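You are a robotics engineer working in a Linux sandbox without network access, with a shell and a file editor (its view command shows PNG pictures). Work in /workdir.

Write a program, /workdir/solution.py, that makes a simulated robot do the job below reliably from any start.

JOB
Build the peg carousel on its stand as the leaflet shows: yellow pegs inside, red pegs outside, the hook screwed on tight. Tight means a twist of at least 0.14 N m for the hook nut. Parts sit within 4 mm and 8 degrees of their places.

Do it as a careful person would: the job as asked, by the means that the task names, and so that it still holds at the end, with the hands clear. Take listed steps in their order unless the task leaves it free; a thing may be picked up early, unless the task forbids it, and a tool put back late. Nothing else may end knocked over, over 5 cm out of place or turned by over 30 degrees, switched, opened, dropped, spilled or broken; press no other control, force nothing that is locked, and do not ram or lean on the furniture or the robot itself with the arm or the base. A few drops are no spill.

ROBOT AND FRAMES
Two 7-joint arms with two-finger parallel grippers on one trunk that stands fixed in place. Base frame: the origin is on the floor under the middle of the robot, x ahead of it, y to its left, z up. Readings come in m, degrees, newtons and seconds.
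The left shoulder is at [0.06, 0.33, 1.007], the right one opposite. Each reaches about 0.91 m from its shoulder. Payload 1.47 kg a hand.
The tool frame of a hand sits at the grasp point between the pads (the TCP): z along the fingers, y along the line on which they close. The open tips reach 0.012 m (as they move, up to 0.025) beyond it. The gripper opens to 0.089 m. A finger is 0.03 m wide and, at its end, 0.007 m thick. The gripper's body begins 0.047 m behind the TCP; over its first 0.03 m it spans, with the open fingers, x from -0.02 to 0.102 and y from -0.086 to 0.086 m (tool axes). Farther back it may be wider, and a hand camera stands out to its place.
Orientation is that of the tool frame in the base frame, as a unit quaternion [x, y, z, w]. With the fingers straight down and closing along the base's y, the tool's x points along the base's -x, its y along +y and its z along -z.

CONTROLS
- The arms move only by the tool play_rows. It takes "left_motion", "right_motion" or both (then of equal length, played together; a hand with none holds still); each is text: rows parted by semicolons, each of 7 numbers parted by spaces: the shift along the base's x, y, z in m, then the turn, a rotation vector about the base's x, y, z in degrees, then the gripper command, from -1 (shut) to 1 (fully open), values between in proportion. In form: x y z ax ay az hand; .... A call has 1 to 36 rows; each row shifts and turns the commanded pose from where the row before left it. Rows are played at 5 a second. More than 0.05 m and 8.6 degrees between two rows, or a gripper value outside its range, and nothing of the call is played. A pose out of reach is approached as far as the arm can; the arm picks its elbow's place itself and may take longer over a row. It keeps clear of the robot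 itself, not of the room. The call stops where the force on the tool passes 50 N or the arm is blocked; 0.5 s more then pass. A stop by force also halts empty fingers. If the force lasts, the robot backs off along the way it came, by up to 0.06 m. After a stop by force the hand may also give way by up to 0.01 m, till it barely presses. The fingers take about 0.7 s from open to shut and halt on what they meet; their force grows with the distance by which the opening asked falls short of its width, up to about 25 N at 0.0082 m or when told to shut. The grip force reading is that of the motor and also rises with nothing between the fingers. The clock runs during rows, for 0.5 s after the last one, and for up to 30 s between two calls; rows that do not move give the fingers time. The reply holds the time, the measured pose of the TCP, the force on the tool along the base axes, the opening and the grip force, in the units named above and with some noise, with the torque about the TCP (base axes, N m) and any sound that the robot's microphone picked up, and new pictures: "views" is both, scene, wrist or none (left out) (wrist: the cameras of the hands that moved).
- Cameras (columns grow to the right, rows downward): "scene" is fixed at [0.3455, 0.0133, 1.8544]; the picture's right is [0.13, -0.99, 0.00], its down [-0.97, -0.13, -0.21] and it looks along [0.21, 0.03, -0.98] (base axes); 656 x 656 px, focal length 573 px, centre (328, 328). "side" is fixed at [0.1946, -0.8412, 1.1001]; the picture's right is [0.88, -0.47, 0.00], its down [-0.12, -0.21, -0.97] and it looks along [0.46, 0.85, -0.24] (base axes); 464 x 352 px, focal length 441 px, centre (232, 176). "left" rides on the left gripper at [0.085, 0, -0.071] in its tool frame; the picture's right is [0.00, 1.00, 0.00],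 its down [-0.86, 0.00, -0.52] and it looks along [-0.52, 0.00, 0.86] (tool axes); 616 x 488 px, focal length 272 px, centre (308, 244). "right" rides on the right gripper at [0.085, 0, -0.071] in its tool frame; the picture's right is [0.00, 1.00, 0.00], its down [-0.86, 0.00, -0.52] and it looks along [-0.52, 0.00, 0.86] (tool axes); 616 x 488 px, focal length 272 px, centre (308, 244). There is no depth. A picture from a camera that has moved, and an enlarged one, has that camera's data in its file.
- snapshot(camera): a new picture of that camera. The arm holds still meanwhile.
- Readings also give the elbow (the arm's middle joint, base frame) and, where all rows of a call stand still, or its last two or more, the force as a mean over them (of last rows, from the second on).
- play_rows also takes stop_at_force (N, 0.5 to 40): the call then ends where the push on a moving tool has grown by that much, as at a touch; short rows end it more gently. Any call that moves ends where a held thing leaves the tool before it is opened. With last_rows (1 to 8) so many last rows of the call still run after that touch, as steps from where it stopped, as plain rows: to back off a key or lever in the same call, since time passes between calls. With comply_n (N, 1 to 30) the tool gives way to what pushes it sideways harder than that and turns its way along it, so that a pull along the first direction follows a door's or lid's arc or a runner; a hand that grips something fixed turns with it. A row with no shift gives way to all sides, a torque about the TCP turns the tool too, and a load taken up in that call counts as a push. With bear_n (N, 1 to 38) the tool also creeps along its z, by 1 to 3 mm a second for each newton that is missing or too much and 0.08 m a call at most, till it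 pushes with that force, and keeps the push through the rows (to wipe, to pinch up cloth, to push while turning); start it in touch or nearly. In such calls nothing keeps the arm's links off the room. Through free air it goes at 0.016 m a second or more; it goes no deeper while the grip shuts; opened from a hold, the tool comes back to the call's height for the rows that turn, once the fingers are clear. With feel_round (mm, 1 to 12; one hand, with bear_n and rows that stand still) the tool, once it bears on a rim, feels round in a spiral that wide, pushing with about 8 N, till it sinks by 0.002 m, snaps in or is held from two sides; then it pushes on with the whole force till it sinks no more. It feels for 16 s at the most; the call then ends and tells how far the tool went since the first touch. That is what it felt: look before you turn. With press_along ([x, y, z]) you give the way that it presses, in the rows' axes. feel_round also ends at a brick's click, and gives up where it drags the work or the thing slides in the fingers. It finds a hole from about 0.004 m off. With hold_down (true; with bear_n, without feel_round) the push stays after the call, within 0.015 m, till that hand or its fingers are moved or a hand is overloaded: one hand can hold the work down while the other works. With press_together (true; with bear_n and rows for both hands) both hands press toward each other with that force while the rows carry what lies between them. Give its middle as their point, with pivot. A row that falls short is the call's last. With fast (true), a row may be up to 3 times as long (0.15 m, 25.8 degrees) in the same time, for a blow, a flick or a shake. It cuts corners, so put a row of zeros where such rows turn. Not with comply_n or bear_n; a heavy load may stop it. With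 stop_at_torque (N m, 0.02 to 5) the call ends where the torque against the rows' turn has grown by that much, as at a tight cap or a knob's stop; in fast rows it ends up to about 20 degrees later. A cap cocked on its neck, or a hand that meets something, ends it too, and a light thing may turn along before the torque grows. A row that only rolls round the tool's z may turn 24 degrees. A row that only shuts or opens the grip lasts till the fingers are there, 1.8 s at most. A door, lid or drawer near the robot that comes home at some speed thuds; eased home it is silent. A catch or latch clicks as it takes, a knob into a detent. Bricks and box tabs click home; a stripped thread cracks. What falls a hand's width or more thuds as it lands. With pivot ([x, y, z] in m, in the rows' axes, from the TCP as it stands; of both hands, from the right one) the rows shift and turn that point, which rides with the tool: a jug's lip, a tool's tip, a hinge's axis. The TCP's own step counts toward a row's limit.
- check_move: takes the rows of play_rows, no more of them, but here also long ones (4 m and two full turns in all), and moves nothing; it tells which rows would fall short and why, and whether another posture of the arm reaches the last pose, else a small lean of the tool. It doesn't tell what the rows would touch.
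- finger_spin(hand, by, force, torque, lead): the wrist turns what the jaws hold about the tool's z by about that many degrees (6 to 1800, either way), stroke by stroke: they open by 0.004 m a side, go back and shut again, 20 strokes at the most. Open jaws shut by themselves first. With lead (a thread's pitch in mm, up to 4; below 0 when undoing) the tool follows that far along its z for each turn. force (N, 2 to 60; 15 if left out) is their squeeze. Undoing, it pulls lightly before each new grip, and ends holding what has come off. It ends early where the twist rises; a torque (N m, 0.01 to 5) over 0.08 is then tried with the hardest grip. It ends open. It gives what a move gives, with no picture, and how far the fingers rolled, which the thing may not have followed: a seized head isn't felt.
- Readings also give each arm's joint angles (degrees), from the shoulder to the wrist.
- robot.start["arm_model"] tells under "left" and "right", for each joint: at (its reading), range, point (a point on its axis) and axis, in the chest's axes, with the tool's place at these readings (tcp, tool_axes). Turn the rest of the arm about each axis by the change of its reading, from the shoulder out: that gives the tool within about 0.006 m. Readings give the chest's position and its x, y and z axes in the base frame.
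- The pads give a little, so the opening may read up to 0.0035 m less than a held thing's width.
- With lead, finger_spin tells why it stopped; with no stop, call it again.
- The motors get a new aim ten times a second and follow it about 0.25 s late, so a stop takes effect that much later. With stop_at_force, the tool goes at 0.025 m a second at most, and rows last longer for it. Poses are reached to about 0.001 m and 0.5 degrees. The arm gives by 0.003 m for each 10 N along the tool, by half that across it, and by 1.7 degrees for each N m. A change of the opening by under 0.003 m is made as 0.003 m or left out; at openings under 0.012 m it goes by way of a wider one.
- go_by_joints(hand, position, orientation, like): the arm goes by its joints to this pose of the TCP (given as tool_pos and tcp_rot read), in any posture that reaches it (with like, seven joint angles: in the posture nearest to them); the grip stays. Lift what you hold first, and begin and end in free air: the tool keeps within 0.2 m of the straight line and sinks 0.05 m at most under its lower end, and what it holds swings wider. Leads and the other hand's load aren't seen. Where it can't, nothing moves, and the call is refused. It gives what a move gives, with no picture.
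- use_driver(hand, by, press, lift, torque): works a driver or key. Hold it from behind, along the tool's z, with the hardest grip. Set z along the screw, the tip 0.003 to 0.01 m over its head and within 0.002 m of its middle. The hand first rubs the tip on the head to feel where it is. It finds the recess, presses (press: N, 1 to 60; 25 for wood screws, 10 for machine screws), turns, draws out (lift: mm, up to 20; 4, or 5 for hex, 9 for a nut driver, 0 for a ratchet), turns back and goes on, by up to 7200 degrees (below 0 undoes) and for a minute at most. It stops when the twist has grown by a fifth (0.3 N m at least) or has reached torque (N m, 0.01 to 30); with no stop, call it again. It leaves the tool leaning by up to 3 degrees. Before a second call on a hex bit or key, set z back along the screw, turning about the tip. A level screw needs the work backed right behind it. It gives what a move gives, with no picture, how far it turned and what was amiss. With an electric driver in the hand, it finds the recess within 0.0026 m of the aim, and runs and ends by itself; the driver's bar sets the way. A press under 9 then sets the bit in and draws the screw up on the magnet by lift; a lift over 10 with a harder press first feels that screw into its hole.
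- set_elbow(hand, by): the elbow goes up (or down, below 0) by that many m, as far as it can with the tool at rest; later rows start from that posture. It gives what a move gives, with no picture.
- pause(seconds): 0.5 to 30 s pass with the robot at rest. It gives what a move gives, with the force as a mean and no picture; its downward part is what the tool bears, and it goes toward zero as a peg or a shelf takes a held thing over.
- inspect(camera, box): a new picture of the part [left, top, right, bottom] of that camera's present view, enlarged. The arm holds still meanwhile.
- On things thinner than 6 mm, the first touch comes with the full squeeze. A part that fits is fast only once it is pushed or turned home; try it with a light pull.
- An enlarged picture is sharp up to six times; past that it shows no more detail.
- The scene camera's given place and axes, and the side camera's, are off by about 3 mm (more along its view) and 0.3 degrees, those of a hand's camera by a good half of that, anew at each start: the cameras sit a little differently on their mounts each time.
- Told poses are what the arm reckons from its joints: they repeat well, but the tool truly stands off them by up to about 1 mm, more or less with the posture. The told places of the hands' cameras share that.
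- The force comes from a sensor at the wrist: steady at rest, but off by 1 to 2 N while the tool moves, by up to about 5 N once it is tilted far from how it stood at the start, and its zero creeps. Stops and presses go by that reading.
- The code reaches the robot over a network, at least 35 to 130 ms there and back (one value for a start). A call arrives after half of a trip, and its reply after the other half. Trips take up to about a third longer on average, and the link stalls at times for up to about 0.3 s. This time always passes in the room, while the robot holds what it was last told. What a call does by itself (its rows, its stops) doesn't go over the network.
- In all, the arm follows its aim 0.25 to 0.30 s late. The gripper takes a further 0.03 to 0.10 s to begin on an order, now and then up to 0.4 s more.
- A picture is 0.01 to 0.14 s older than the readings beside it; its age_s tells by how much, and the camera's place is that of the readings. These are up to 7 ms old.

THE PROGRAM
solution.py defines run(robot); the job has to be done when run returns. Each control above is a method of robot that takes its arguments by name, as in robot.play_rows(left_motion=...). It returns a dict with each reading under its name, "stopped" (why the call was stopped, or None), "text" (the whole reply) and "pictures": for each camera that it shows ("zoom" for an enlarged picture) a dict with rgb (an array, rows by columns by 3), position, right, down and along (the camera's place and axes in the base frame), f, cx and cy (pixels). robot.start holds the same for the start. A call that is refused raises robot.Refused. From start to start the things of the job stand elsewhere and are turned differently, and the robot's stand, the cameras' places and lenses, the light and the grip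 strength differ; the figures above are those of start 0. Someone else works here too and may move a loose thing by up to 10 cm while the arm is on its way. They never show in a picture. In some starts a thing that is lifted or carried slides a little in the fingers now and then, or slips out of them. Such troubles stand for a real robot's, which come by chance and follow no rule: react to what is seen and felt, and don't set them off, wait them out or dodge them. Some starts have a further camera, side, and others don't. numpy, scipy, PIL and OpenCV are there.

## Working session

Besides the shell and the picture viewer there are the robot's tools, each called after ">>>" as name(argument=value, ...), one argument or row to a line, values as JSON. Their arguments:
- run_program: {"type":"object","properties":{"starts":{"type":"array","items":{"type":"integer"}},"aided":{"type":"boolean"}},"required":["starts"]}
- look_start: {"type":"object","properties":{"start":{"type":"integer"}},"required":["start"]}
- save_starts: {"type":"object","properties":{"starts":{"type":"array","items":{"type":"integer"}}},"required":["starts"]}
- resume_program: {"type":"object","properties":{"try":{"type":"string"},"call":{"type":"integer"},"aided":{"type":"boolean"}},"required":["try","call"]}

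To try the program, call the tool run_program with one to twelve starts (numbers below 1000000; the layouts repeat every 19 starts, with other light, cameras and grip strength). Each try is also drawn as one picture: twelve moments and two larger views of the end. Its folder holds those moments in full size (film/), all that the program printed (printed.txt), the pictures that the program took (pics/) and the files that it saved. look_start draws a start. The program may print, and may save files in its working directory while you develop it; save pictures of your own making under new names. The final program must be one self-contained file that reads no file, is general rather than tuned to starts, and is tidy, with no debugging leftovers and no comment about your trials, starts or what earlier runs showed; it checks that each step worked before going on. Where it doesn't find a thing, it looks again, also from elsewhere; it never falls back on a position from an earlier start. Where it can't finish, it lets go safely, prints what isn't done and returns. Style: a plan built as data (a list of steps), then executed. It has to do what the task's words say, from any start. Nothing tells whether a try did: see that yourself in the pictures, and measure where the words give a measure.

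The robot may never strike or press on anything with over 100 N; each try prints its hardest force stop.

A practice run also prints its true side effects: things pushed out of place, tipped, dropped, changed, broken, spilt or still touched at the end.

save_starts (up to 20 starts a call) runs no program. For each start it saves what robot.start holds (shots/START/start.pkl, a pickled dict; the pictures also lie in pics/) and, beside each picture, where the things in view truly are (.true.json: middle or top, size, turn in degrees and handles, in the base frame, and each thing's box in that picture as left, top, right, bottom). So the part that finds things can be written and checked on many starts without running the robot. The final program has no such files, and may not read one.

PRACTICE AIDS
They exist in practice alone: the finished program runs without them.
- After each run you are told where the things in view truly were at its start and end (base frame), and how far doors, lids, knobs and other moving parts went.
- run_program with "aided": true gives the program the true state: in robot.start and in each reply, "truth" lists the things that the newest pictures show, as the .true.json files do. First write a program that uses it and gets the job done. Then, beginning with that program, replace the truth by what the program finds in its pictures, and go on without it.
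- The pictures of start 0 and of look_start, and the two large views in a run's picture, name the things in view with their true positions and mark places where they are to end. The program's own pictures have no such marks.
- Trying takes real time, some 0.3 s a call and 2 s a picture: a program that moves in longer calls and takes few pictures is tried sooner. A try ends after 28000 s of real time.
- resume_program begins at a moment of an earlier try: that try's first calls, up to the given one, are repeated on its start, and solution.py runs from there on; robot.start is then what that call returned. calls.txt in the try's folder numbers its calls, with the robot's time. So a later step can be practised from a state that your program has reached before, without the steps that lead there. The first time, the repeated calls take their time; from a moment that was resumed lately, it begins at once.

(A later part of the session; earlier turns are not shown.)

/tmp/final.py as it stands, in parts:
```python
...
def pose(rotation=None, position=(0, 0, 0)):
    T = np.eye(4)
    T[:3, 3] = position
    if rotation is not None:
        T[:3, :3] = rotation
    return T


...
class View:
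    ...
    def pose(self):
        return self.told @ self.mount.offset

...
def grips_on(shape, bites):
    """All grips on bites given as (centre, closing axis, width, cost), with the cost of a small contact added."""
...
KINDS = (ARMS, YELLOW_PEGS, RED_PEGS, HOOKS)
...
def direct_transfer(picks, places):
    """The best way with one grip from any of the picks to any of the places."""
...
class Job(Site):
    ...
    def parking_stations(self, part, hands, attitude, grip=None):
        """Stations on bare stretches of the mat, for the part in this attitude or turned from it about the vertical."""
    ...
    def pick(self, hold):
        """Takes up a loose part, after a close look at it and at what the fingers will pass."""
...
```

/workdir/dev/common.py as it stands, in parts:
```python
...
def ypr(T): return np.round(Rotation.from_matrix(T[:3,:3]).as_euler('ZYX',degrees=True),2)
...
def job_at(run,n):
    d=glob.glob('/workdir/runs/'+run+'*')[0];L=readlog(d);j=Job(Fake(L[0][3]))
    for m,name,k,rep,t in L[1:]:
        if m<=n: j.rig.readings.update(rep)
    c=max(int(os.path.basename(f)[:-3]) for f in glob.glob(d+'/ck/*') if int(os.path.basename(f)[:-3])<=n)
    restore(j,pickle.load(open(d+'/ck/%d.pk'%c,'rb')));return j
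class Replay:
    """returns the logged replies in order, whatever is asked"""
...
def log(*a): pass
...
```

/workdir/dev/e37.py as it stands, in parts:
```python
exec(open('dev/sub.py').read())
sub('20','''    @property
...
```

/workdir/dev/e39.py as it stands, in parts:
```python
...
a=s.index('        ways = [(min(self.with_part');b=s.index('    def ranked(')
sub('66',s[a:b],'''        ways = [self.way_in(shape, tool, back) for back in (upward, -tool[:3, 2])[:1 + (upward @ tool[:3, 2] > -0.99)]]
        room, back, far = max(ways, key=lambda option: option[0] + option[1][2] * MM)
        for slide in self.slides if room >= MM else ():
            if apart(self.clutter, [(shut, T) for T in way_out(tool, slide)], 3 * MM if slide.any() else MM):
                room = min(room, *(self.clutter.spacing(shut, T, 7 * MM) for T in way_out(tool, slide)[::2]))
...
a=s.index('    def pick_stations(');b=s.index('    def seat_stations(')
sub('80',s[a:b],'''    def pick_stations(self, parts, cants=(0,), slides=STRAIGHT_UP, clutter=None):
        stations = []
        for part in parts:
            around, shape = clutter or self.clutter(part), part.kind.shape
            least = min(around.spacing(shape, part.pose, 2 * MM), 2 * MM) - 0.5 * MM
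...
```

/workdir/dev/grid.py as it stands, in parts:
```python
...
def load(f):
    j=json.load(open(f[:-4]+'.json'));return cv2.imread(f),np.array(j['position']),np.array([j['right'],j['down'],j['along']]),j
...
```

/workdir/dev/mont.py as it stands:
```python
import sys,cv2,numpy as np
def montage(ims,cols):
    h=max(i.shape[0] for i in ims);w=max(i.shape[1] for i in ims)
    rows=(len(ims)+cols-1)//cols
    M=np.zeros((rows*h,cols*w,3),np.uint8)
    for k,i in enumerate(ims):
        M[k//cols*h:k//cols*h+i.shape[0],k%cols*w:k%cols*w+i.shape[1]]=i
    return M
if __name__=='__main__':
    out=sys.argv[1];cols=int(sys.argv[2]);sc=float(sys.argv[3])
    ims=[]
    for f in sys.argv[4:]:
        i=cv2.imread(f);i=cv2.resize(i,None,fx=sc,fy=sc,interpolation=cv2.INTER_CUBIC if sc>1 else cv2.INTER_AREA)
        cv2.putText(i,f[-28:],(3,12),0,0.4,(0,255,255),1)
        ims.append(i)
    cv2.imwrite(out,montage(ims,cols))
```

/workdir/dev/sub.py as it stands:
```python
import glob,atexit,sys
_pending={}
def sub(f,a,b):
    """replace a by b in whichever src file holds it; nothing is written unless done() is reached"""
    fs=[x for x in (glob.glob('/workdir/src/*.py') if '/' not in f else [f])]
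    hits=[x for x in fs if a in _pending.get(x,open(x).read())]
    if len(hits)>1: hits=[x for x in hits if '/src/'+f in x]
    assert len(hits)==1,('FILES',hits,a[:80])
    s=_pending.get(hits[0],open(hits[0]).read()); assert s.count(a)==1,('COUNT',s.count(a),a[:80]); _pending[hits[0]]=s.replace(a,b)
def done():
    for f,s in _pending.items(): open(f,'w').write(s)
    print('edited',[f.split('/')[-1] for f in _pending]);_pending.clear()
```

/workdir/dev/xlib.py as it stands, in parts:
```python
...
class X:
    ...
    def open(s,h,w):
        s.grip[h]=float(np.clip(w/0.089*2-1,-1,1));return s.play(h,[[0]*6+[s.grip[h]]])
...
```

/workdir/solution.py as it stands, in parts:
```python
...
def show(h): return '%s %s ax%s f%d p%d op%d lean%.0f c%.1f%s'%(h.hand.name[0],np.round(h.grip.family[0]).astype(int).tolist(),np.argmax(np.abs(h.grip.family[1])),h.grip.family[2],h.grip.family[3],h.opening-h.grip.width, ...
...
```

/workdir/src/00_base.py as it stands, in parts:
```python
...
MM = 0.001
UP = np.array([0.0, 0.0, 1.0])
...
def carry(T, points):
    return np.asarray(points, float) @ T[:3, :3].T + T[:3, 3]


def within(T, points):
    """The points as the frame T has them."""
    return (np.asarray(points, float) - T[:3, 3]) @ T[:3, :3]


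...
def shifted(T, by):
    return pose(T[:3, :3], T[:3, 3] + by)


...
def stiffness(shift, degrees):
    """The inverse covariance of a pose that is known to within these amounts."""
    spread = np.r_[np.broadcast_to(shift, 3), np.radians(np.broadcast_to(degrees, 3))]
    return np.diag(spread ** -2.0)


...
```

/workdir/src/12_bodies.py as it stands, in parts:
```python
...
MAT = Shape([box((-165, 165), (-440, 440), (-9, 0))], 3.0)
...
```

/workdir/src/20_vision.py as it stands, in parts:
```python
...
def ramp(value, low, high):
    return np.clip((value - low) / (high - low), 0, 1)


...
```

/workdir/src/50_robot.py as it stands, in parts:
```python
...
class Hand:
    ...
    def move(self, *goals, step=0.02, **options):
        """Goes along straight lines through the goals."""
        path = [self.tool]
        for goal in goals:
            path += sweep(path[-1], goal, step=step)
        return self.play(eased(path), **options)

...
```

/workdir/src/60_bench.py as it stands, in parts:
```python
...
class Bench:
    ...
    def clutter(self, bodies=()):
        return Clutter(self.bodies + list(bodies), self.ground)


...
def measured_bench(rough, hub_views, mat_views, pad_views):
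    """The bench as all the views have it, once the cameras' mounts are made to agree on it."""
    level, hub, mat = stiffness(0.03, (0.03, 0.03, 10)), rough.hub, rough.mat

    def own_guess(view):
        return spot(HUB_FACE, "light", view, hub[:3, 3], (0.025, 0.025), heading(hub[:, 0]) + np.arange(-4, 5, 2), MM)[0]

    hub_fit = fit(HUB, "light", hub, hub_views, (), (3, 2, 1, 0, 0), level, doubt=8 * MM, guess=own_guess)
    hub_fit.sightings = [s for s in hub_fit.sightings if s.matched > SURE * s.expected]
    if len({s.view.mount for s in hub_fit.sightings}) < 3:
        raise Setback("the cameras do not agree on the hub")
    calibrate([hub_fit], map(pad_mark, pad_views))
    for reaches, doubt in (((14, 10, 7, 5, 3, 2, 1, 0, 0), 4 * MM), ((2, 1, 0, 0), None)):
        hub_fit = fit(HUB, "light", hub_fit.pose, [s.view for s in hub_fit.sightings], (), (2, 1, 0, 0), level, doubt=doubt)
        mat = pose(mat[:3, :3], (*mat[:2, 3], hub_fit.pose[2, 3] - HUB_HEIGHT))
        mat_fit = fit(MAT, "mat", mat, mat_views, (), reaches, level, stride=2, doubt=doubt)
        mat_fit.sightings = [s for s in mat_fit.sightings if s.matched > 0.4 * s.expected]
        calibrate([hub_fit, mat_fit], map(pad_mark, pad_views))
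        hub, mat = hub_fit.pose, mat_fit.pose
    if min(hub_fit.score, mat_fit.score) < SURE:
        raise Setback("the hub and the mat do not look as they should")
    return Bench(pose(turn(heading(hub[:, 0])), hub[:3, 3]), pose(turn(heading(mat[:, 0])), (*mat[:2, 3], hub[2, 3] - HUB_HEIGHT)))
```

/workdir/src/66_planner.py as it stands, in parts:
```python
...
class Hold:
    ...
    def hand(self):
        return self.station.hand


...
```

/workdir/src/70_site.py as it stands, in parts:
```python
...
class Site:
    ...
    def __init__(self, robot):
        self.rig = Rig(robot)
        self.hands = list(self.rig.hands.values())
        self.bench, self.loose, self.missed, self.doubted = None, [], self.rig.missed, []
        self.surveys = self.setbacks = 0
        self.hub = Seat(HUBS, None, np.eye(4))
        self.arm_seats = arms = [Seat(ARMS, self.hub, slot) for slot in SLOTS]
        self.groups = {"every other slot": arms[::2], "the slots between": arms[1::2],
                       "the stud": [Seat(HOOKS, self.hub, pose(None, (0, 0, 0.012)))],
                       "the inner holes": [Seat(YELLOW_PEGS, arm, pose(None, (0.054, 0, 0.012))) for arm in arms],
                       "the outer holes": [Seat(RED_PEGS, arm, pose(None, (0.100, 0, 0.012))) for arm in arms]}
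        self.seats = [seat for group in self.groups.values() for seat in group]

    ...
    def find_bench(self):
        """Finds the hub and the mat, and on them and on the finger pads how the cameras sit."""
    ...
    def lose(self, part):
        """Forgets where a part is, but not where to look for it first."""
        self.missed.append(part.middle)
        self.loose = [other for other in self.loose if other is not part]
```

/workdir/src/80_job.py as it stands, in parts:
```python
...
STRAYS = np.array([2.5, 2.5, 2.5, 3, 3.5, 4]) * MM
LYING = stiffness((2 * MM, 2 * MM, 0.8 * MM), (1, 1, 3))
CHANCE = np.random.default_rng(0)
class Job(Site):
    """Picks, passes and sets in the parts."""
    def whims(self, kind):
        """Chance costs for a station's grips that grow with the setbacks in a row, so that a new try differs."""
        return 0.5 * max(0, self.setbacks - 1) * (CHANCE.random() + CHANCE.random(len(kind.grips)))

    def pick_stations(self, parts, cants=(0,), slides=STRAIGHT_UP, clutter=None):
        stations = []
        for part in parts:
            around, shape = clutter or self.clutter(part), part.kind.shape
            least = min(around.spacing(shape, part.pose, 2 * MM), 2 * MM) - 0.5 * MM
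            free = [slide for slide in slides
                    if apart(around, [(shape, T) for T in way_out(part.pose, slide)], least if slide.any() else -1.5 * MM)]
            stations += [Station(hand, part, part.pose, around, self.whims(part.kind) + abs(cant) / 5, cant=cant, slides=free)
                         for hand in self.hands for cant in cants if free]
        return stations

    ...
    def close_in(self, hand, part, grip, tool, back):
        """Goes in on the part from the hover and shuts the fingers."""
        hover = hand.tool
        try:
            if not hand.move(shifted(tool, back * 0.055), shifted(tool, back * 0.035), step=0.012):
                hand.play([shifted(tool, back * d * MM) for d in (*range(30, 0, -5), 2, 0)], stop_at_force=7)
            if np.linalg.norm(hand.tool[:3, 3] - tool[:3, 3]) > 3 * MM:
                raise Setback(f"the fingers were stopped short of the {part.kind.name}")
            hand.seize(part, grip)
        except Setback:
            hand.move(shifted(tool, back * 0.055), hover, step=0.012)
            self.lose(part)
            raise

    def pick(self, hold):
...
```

View /workdir/dev/m1.png

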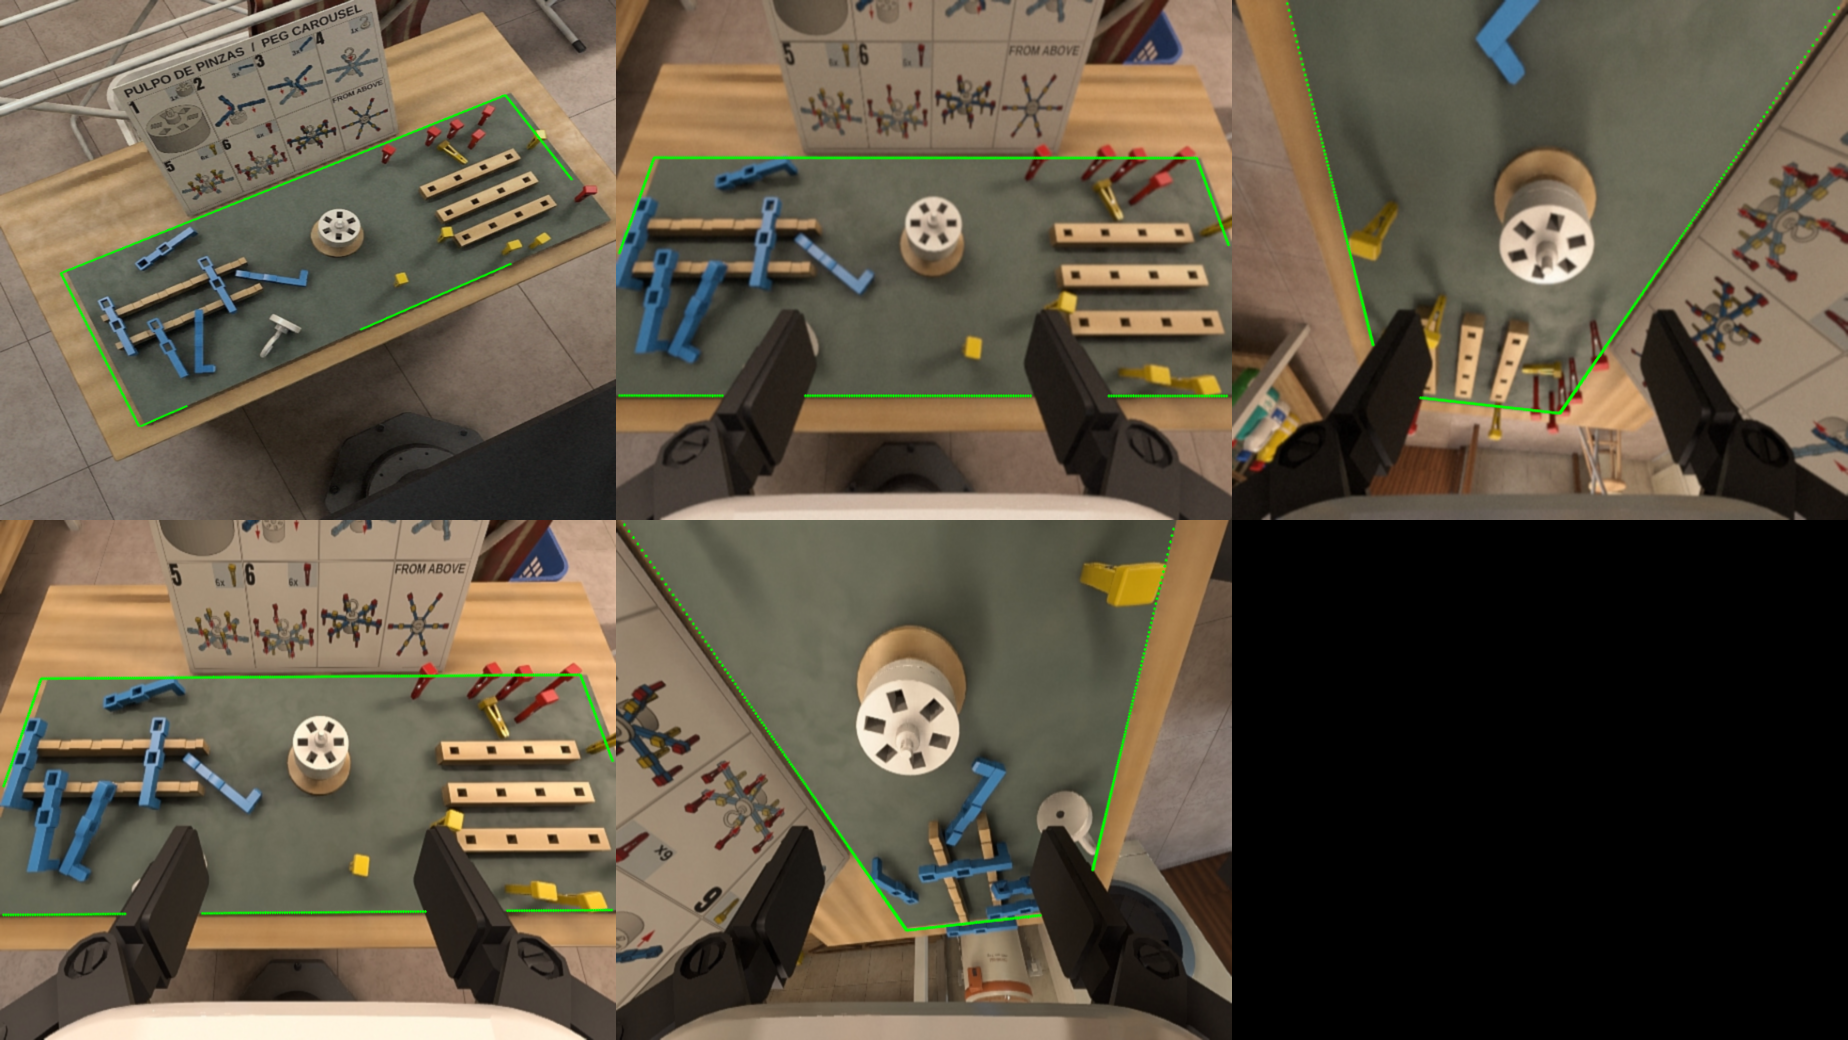

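```bash
cd /workdir && cat > dev/t48.py <<'E'
exec(open('/workdir/dev/common.py').read())
_fit=fit;F=[]
def fit(*a,**k):
    f=_fit(*a,**k)
    if a[0] is MAT: F.append(f)
    return f
def readlog(d):
    L=[];f=open(d+'/log.pk','rb')
    for _ in range(40):
        try: L.append(pickle.load(f))
        except EOFError: break
    return L
seen={}
for d in sorted(glob.glob('/workdir/runs/*/log.pk'))[::-1]:
    r=d.split('/')[-2];s=r.split('_')[1]
    try: L=readlog(os.path.dirname(d))
    except Exception: continue
    if s not in seen and len(L)>20 and L[0][0]==0 and int(r[:3])>15: seen[s]=r
runs=sorted(seen.values())[int(sys.argv[1])::2]
for r in runs:
    try:
        j=Job(Replay(r));j.find_bench()
        print(r,(1e3*(j.bench.mat-j.bench.hub)[:2,3]).round(1),ypr(j.bench.mat)[0],round(F[-1].score,2),len(F[-1].sightings),flush=True)
    except Exception as e: print(r,'ERR',e)
E
cat > dev/e67.py <<'E'
exec(open('dev/sub.py').read())
sub('60', """    level, hub, mat = stiffness(0.03, (0.03, 0.03, 10)), rough.hub, rough.mat
""", """    level, hub = stiffness(0.03, (0.03, 0.03, 10)), rough.hub
""")
sub('60', """    for reaches, doubt in (((14, 10, 7, 5, 3, 2, 1, 0, 0), 4 * MM), ((2, 1, 0, 0), None)):
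""", """    mat = shifted(rough.mat, (hub_fit.pose - hub)[:3, 3])
    for reaches, doubt, asides in (((14, 10, 7, 5, 3, 2, 1, 0, 0), 4 * MM, (0, -10, 10)), ((3, 2, 1, 0, 0), None, (0, -3, 3))):
""")
sub('60', """        mat_fit = fit(MAT, "mat", mat, mat_views, (), reaches, level, stride=2, doubt=doubt)
""", """        starts = [shifted(mat, mat[:3, 1] * aside * MM) for aside in asides]
        mat_fit = max((fit(MAT, "mat", T, mat_views, (), reaches, level, stride=2, doubt=doubt) for T in starts), key=lambda f: f.score)
""")
sub('70', """        self.bench, self.loose, self.missed, self.doubted = None, [], self.rig.missed, []
""", """        self.bench, self.loose, self.missed, self.doubted, self.snags = None, [], self.rig.missed, [], []
""")
sub('80', """    def pick_stations(self, parts,""", """    def qualms(self, part):
        \"\"\"Costs for the grips on a part that would bring the fingertips to where they have failed before.\"\"\"
        tips = carry(part.pose, np.array([within(grip.pose, TIPS) for grip in part.kind.grips]))
        return sum(3 * ramp(np.linalg.norm(tips - snag, axis=1), 0.02, 0) for snag in self.snags)

    def pick_stations(self, parts,""")
sub('80', """            around, shape = clutter or self.clutter(part), part.kind.shape
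""", """            around, shape, qualms = clutter or self.clutter(part), part.kind.shape, self.qualms(part)
""")
sub('80', """self.whims(part.kind) + abs(cant) / 5, cant=cant, slides=free)""", """self.whims(part.kind) + qualms + abs(cant) / 5, cant=cant, slides=free)""")
sub('80', """            hand.move(shifted(tool, back * 0.055), hover, step=0.012)
            self.lose(part)
""", """            hand.move(shifted(tool, back * 0.055), hover, step=0.012)
            self.snags.append(carry(tool, TIPS))
            self.lose(part)
""")
sub('80', """LYING = stiffness(""", """TIPS = UP * 0.02
LYING = stiffness(""")
done()
E
grep -n "TIPS" src/*.py | head; (OMP_NUM_THREADS=1 python dev/t48.py 0 > dev/o0.txt & OMP_NUM_THREADS=1 python dev/t48.py 1 > dev/o1.txt; wait); python dev/e67.py && (OMP_NUM_THREADS=1 python dev/t48.py 0 > dev/n0.txt & OMP_NUM_THREADS=1 python dev/t48.py 1 > dev/n1.txt; wait); paste <(cat dev/o0.txt dev/o1.txt | sort) <(cat dev/n0.txt dev/n1.txt | sort | cut -d' ' -f2-)
```

```text
edited ['60_bench.py', '70_site.py', '80_job.py']
034_start1 [-19.9  -0.8] -0.01 0.84 5	[-19.9  -1. ] -0.01 0.83 5
035_start10 [-20.2   0.1] 0.01 0.86 5	[-20.2   0.1] 0.01 0.86 5
035_start11 [-20.1   0.8] 0.16 0.82 5	[-20.2  -0.1] 0.14 0.84 5
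035_start12 [-20.2  -0.5] -0.12 0.81 5	[-20.2  -0.5] -0.12 0.81 5
035_start15 [-20.3  -0. ] 0.11 0.82 5	[-20.3   0.1] 0.11 0.82 5
035_start18 [-20.  -0.] 0.18 0.83 5	[-20.   0.] 0.19 0.83 5
035_start8 [-19.9  -0.6] 0.02 0.86 5	[-19.9  -0.7] 0.02 0.86 5
035_start9 [-20.2  -0.1] 0.24 0.8 5	[-20.2  -0.1] 0.24 0.8 5
038_start27 [-20.   -0.1] 0.1 0.87 5	[-20.   -0.1] 0.1 0.88 5
038_start28 [-19.9  -0.7] 0.15 0.81 5	[-19.9  -0.7] 0.15 0.81 5
038_start29 [-20.   -0.6] 0.07 0.83 5	[-20.   -0.7] 0.07 0.82 5
038_start30 [-20.2  -0.1] 0.04 0.81 5	[-20.2  -0.2] 0.04 0.81 5
038_start31 [-20.2  -0.6] -0.08 0.87 5	[-20.2  -0.7] -0.08 0.87 5
038_start32 [-19.9   1.8] -0.11 0.76 5	[-20.    0.5] -0.11 0.79 5
038_start34 [-20.1  -0.2] 0.18 0.85 5	[-20.2  -0.2] 0.18 0.85 5
039_start25 [-20.3  -0.8] -0.05 0.75 5	[-20.3  -0.8] -0.05 0.76 5
039_start37 [-20.2  -0.1] -0.12 0.87 5	[-20.2  -0.1] -0.12 0.87 5
040_start103 [-20.1   0.1] -0.08 0.87 5	[-20.1   0.1] -0.08 0.87 5
040_start104 [-20.   -0.7] 0.2 0.81 5	[-20.   -0.7] 0.19 0.81 5
040_start105 [-19.9  -0.1] -0.06 0.88 5	[-19.9  -0.1] -0.06 0.88 5
040_start108 [-20.    0.6] 0.02 0.81 5	[-20.    0.5] 0.02 0.81 5
040_start110 [-20.1  -0.1] -0.27 0.83 5	[-20.1  -0.1] -0.27 0.84 5
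041_start112 [-20.2  -0.1] 0.14 0.79 5	[-20.2  -0.2] 0.14 0.79 5
041_start114 [-19.7  -0.7] 0.08 0.85 5	[-19.7  -0.7] 0.08 0.85 5
041_start115 [-19.8  -0.6] 0.02 0.83 5	[-19.8  -0.7] 0.02 0.83 5
041_start117 [-20.2  -0.4] 0.07 0.82 5	[-20.2  -0.4] 0.07 0.82 5
041_start118 [-19.9   0.3] -0.22 0.82 5	[-20.    0.3] -0.22 0.82 5
041_start22 [-19.9   0.4] -0.11 0.86 5	[-19.9   0.4] -0.11 0.86 5
045_start127 [-20.2  -0. ] 0.03 0.77 5	[-20.2  -0. ] 0.03 0.77 5
045_start128 [-19.8  -0.2] 0.23 0.83 5	[-19.8  -0.3] 0.23 0.83 5
045_start129 [-20.    1.4] -0.12 0.79 5	[-20.1   0.3] -0.14 0.83 5
045_start130 [-20.1  -0.5] -0.17 0.78 5	[-20.1  -0.4] -0.17 0.79 5
045_start131 [-20.   -0.2] 0.2 0.82 5	[-20.   -0.3] 0.2 0.82 5
045_start132 [-20.1  -0.2] -0.2 0.85 5	[-20.2  -0.1] -0.2 0.86 5
046_start133 [-20.1   0.1] 0.15 0.79 5	[-20.1   0.1] 0.15 0.79 5
046_start134 [-19.8  -0.6] 0.2 0.86 5	[-19.8  -0.5] 0.2 0.86 5
046_start136 [-20.1  -0.1] -0.07 0.76 5	[-20.1  -0.2] -0.07 0.76 5
046_start137 [-20.    0.1] 0.11 0.84 5	[-20.    0.1] 0.11 0.85 5
046_start138 [-20.    0.1] 0.06 0.8 5	[-20.    0.1] 0.06 0.8 5
046_start139 [-20.   -0.2] -0.04 0.8 5	[-20.   -0.3] -0.04 0.8 5
046_start140 [-19.9  -0.7] 0.09 0.87 5	[-19.9  -0.7] 0.09 0.87 5
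047_start142 [-20.2  -0.6] 0.01 0.81 5	[-20.2  -0.6] 0.01 0.8 5
047_start143 [-20.3  -0.3] -0.19 0.86 5	[-20.3  -0.3] -0.19 0.86 5
047_start144 [-20.4  -0.2] -0.08 0.78 5	[-20.4  -0.2] -0.07 0.78 5
047_start145 [-20.3  -0.4] -0.15 0.78 5	[-20.3  -0.5] -0.15 0.78 5
047_start146 [-20.1  -0.4] 0.06 0.8 5	[-20.1  -0.4] 0.06 0.8 5
047_start147 [-20.1  -0.3] -0.08 0.84 5	[-20.1  -0.3] -0.09 0.84 5
047_start148 [-20.   -0.1] 0.12 0.8 5	[-20.   -0.3] 0.12 0.8 5
049_start152 [-20.1   0.2] 0.13 0.83 5	[-20.1   0.2] 0.12 0.84 5
049_start153 [-19.9  -0.7] 0.16 0.82 5	[-19.9  -0.8] 0.16 0.83 5
049_start154 [-19.8   0. ] 0.04 0.85 5	[-19.8   0.1] 0.04 0.86 5
049_start155 [-20.2   0. ] 0.09 0.85 5	[-20.2   0.1] 0.09 0.85 5
050_start158 [-19.9  -0.4] 0.06 0.83 5	[-19.9  -0.5] 0.06 0.83 5
050_start160 [-20.3  -0.5] -0.06 0.75 5	[-20.3  -0.5] -0.06 0.75 5
050_start162 [-20.   -0.2] 0.0 0.88 5	[-20.   -0.2] 0.0 0.87 5
050_start174 [-20.1  -0.1] 0.0 0.88 5	[-20.1  -0.2] 0.01 0.88 5
054_start13 [-19.8   0.2] -0.08 0.79 5	[-19.9  -0.7] -0.08 0.82 5
054_start16 [-20.4  -0.5] -0.04 0.74 5	[-20.4  -0.5] -0.05 0.73 5
056_start177 [-20.5   9.9] 0.35 0.64 5	[-20.1   0.2] 0.37 0.8 5
```

```bash
cd /workdir && cat > dev/t49.py <<'E'
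exec(open('/workdir/dev/common.py').read())
j=job_at('056_start177',77)
part=min(j.loose,key=lambda p:np.linalg.norm(p.middle-(0.609,0.075,0.758)))
t=time.time();[j.qualms(p) for p in j.loose];print('qualms for all',time.time()-t,[len(k.grips) for k in KINDS])
for n in range(4):
    places=j.parking_stations(part,j.hands,part.pose[:3,:3])
    tr=direct_transfer(j.pick_stations([part]),places)
    print(show(tr.pick),carry(tr.pick.tool,TIPS));j.snags.append(carry(tr.pick.tool,TIPS))
E
python dev/t49.py && python dev/final.py && python -c "import solution" && cp solution.py bak/final_057.py && cp -r src bak/src_057 && grep -n "log(\|shot(\|_FITS" solution.py | grep -v np.log; awk 'length>140' solution.py
```

```text
qualms for all 26.61273741722107 [6522, 4662, 4662, 7968]
l [25, 0, 6] ax2 f1 p90 op14 lean0 c0.4 [0.588  0.0655 0.7593]
l [54, 0, 6] ax2 f-1 p255 op8 lean15 c1.1 [0.6016 0.0839 0.7622]
l [54, 0, 6] ax2 f1 p75 op13 lean15 c3.2 [0.5965 0.077  0.7604]
l [25, 0, 6] ax2 f-1 p270 op11 lean0 c2.7 [0.5838 0.0599 0.7593]
2743 lines; longest 140
```

```bash
cd /workdir && sed -n 1,75p src/62_kinds.py
```

```text
# ---------------------------------------------------------------- the parts and how to grip them

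@dataclass(eq=False)
class Grip:
    """A part's pose in the tool frame and, in that frame, the middle of the pads' touch.

    Grips of one family differ only in the pads' offset from the bite.
    """
    pose: np.ndarray
    width: int
    touch: np.ndarray = (0, 0, 0.018)
    cost: float = 0.0
    family: tuple = ()
    offset: tuple = ()


@lru_cache(None)
def grips_on(shape, bites):
    """All grips on bites given as (centre, closing axis, width, cost), with the cost of a small contact added."""
    pad = box(np.arange(-14.25, 15, 1.5), [0], np.arange(-0.75, -38, -1.5)) * MM
    grips = []
    for (centre, axis, width, cost), flip, pitch in itertools.product(bites, (1, -1), range(0, 360, 15)):
        y = flip * np.array(axis, float)
        z = spin(y * np.radians(pitch)) @ (-UP if abs(y[2]) < 0.5 else np.array([1.0, 0, 0]))
        R, tip = np.column_stack([np.cross(y, z), y, z]), finger_tip(width)
        for side, reach in itertools.product((0, -7, 7, -12, 12), (1.5, 4.5, 9, 18)):
            tool = pose(R, (centre - R @ (side, 0, tip - reach)) * MM)
            faces = [carry(tool, pad + np.array([0, sign * (width / 2 - 0.7), tip]) * MM) for sign in (1, -1)]
            patch = pad[np.maximum(*map(shape.distance, faces)) < 0][:, ::2] / MM
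            if len(patch) > 9 and gripper_shape(width + 2).distance(within(tool, shape.cloud)).min() > 0.3 * MM:
                narrow, long = np.sqrt(np.linalg.eigvalsh(np.cov(patch.T)).clip(0))
                poor = 2 * ramp(narrow, 3, 1) + 1.5 * ramp(long, 5, 2) + ramp(len(patch), 70, 12) + abs(side) / 60
                touch = np.array([patch[:, 0].mean(), 0, patch[:, 1].mean() + tip]) * MM
                grips.append(Grip(inverse(tool), width, touch, cost + poor, (centre, axis, flip, pitch), (side, reach)))
    return grips


@dataclass(eq=False)
class Kind:
    """A sort of part. Lookalikes are turns that change its looks little, twins those that suit its seat as well.

    Entry is how far it goes into its seat, slack how far above that the fingers may let go, crown where to press.
    """
    name: str
    shape: Shape
    colour: str
    count: int = 1
    bites: tuple = ()
    lookalikes: tuple = ()
    entry: float = 0.0
    slack: float = 0.0
    twins: tuple = (np.eye(4),)
    crown: tuple = (-0.002, 0, 0.012)

    @property
    def grips(self):
        return grips_on(self.shape, self.bites)


@dataclass(eq=False)
class Part:
    kind: Kind
    pose: np.ndarray
    score: float = 1.0

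    @property
    def body(self):
        return self.kind.shape, self.pose

    @property
    def middle(self):
        return carry(self.pose, self.kind.shape.middle)
```

```bash
cd /workdir && cat > dev/e68.py <<'E'
exec(open('dev/sub.py').read())
sub('62', """        return grips_on(self.shape, self.bites)
""", """        return grips_on(self.shape, self.bites)

    @cached_property
    def tips(self):
        \"\"\"Where each grip has the fingertips, in the part's frame.\"\"\"
        return np.array([within(grip.pose, TIPS) for grip in self.grips])
""")
sub('62', """the parts and how to grip them

""", """the parts and how to grip them

TIPS = UP * 0.02


""")
sub('80', """TIPS = UP * 0.02
""", "")
sub('80', """        tips = carry(part.pose, np.array([within(grip.pose, TIPS) for grip in part.kind.grips]))
        return sum(3 * ramp(np.linalg.norm(tips - snag, axis=1), 0.02, 0) for snag in self.snags)
""", """        return sum(3 * ramp(np.linalg.norm(part.kind.tips - within(part.pose, snag), axis=1), 0.02, 0) for snag in self.snags)
""")
done()
E
python dev/e68.py && sed -i 's/^t=time.time();/[k.tips for k in KINDS];t=time.time();/' dev/t49.py && python dev/t49.py && python dev/final.py && python -c "import solution" && cp solution.py bak/final_057.py && rm -r bak/src_057 && cp -r src bak/src_057 && echo ready
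```

```text
edited ['62_kinds.py', '80_job.py']
qualms for all 7.081031799316406e-05 [6522, 4662, 4662, 7968]
l [25, 0, 6] ax2 f1 p90 op14 lean0 c0.4 [0.588  0.0655 0.7593]
l [54, 0, 6] ax2 f-1 p255 op8 lean15 c1.1 [0.6016 0.0839 0.7622]
l [54, 0, 6] ax2 f1 p75 op13 lean15 c3.2 [0.5965 0.077  0.7604]
l [25, 0, 6] ax2 f1 p90 op11 lean0 c2.7 [0.5838 0.0599 0.7593]
2749 lines; longest 140
ready
```

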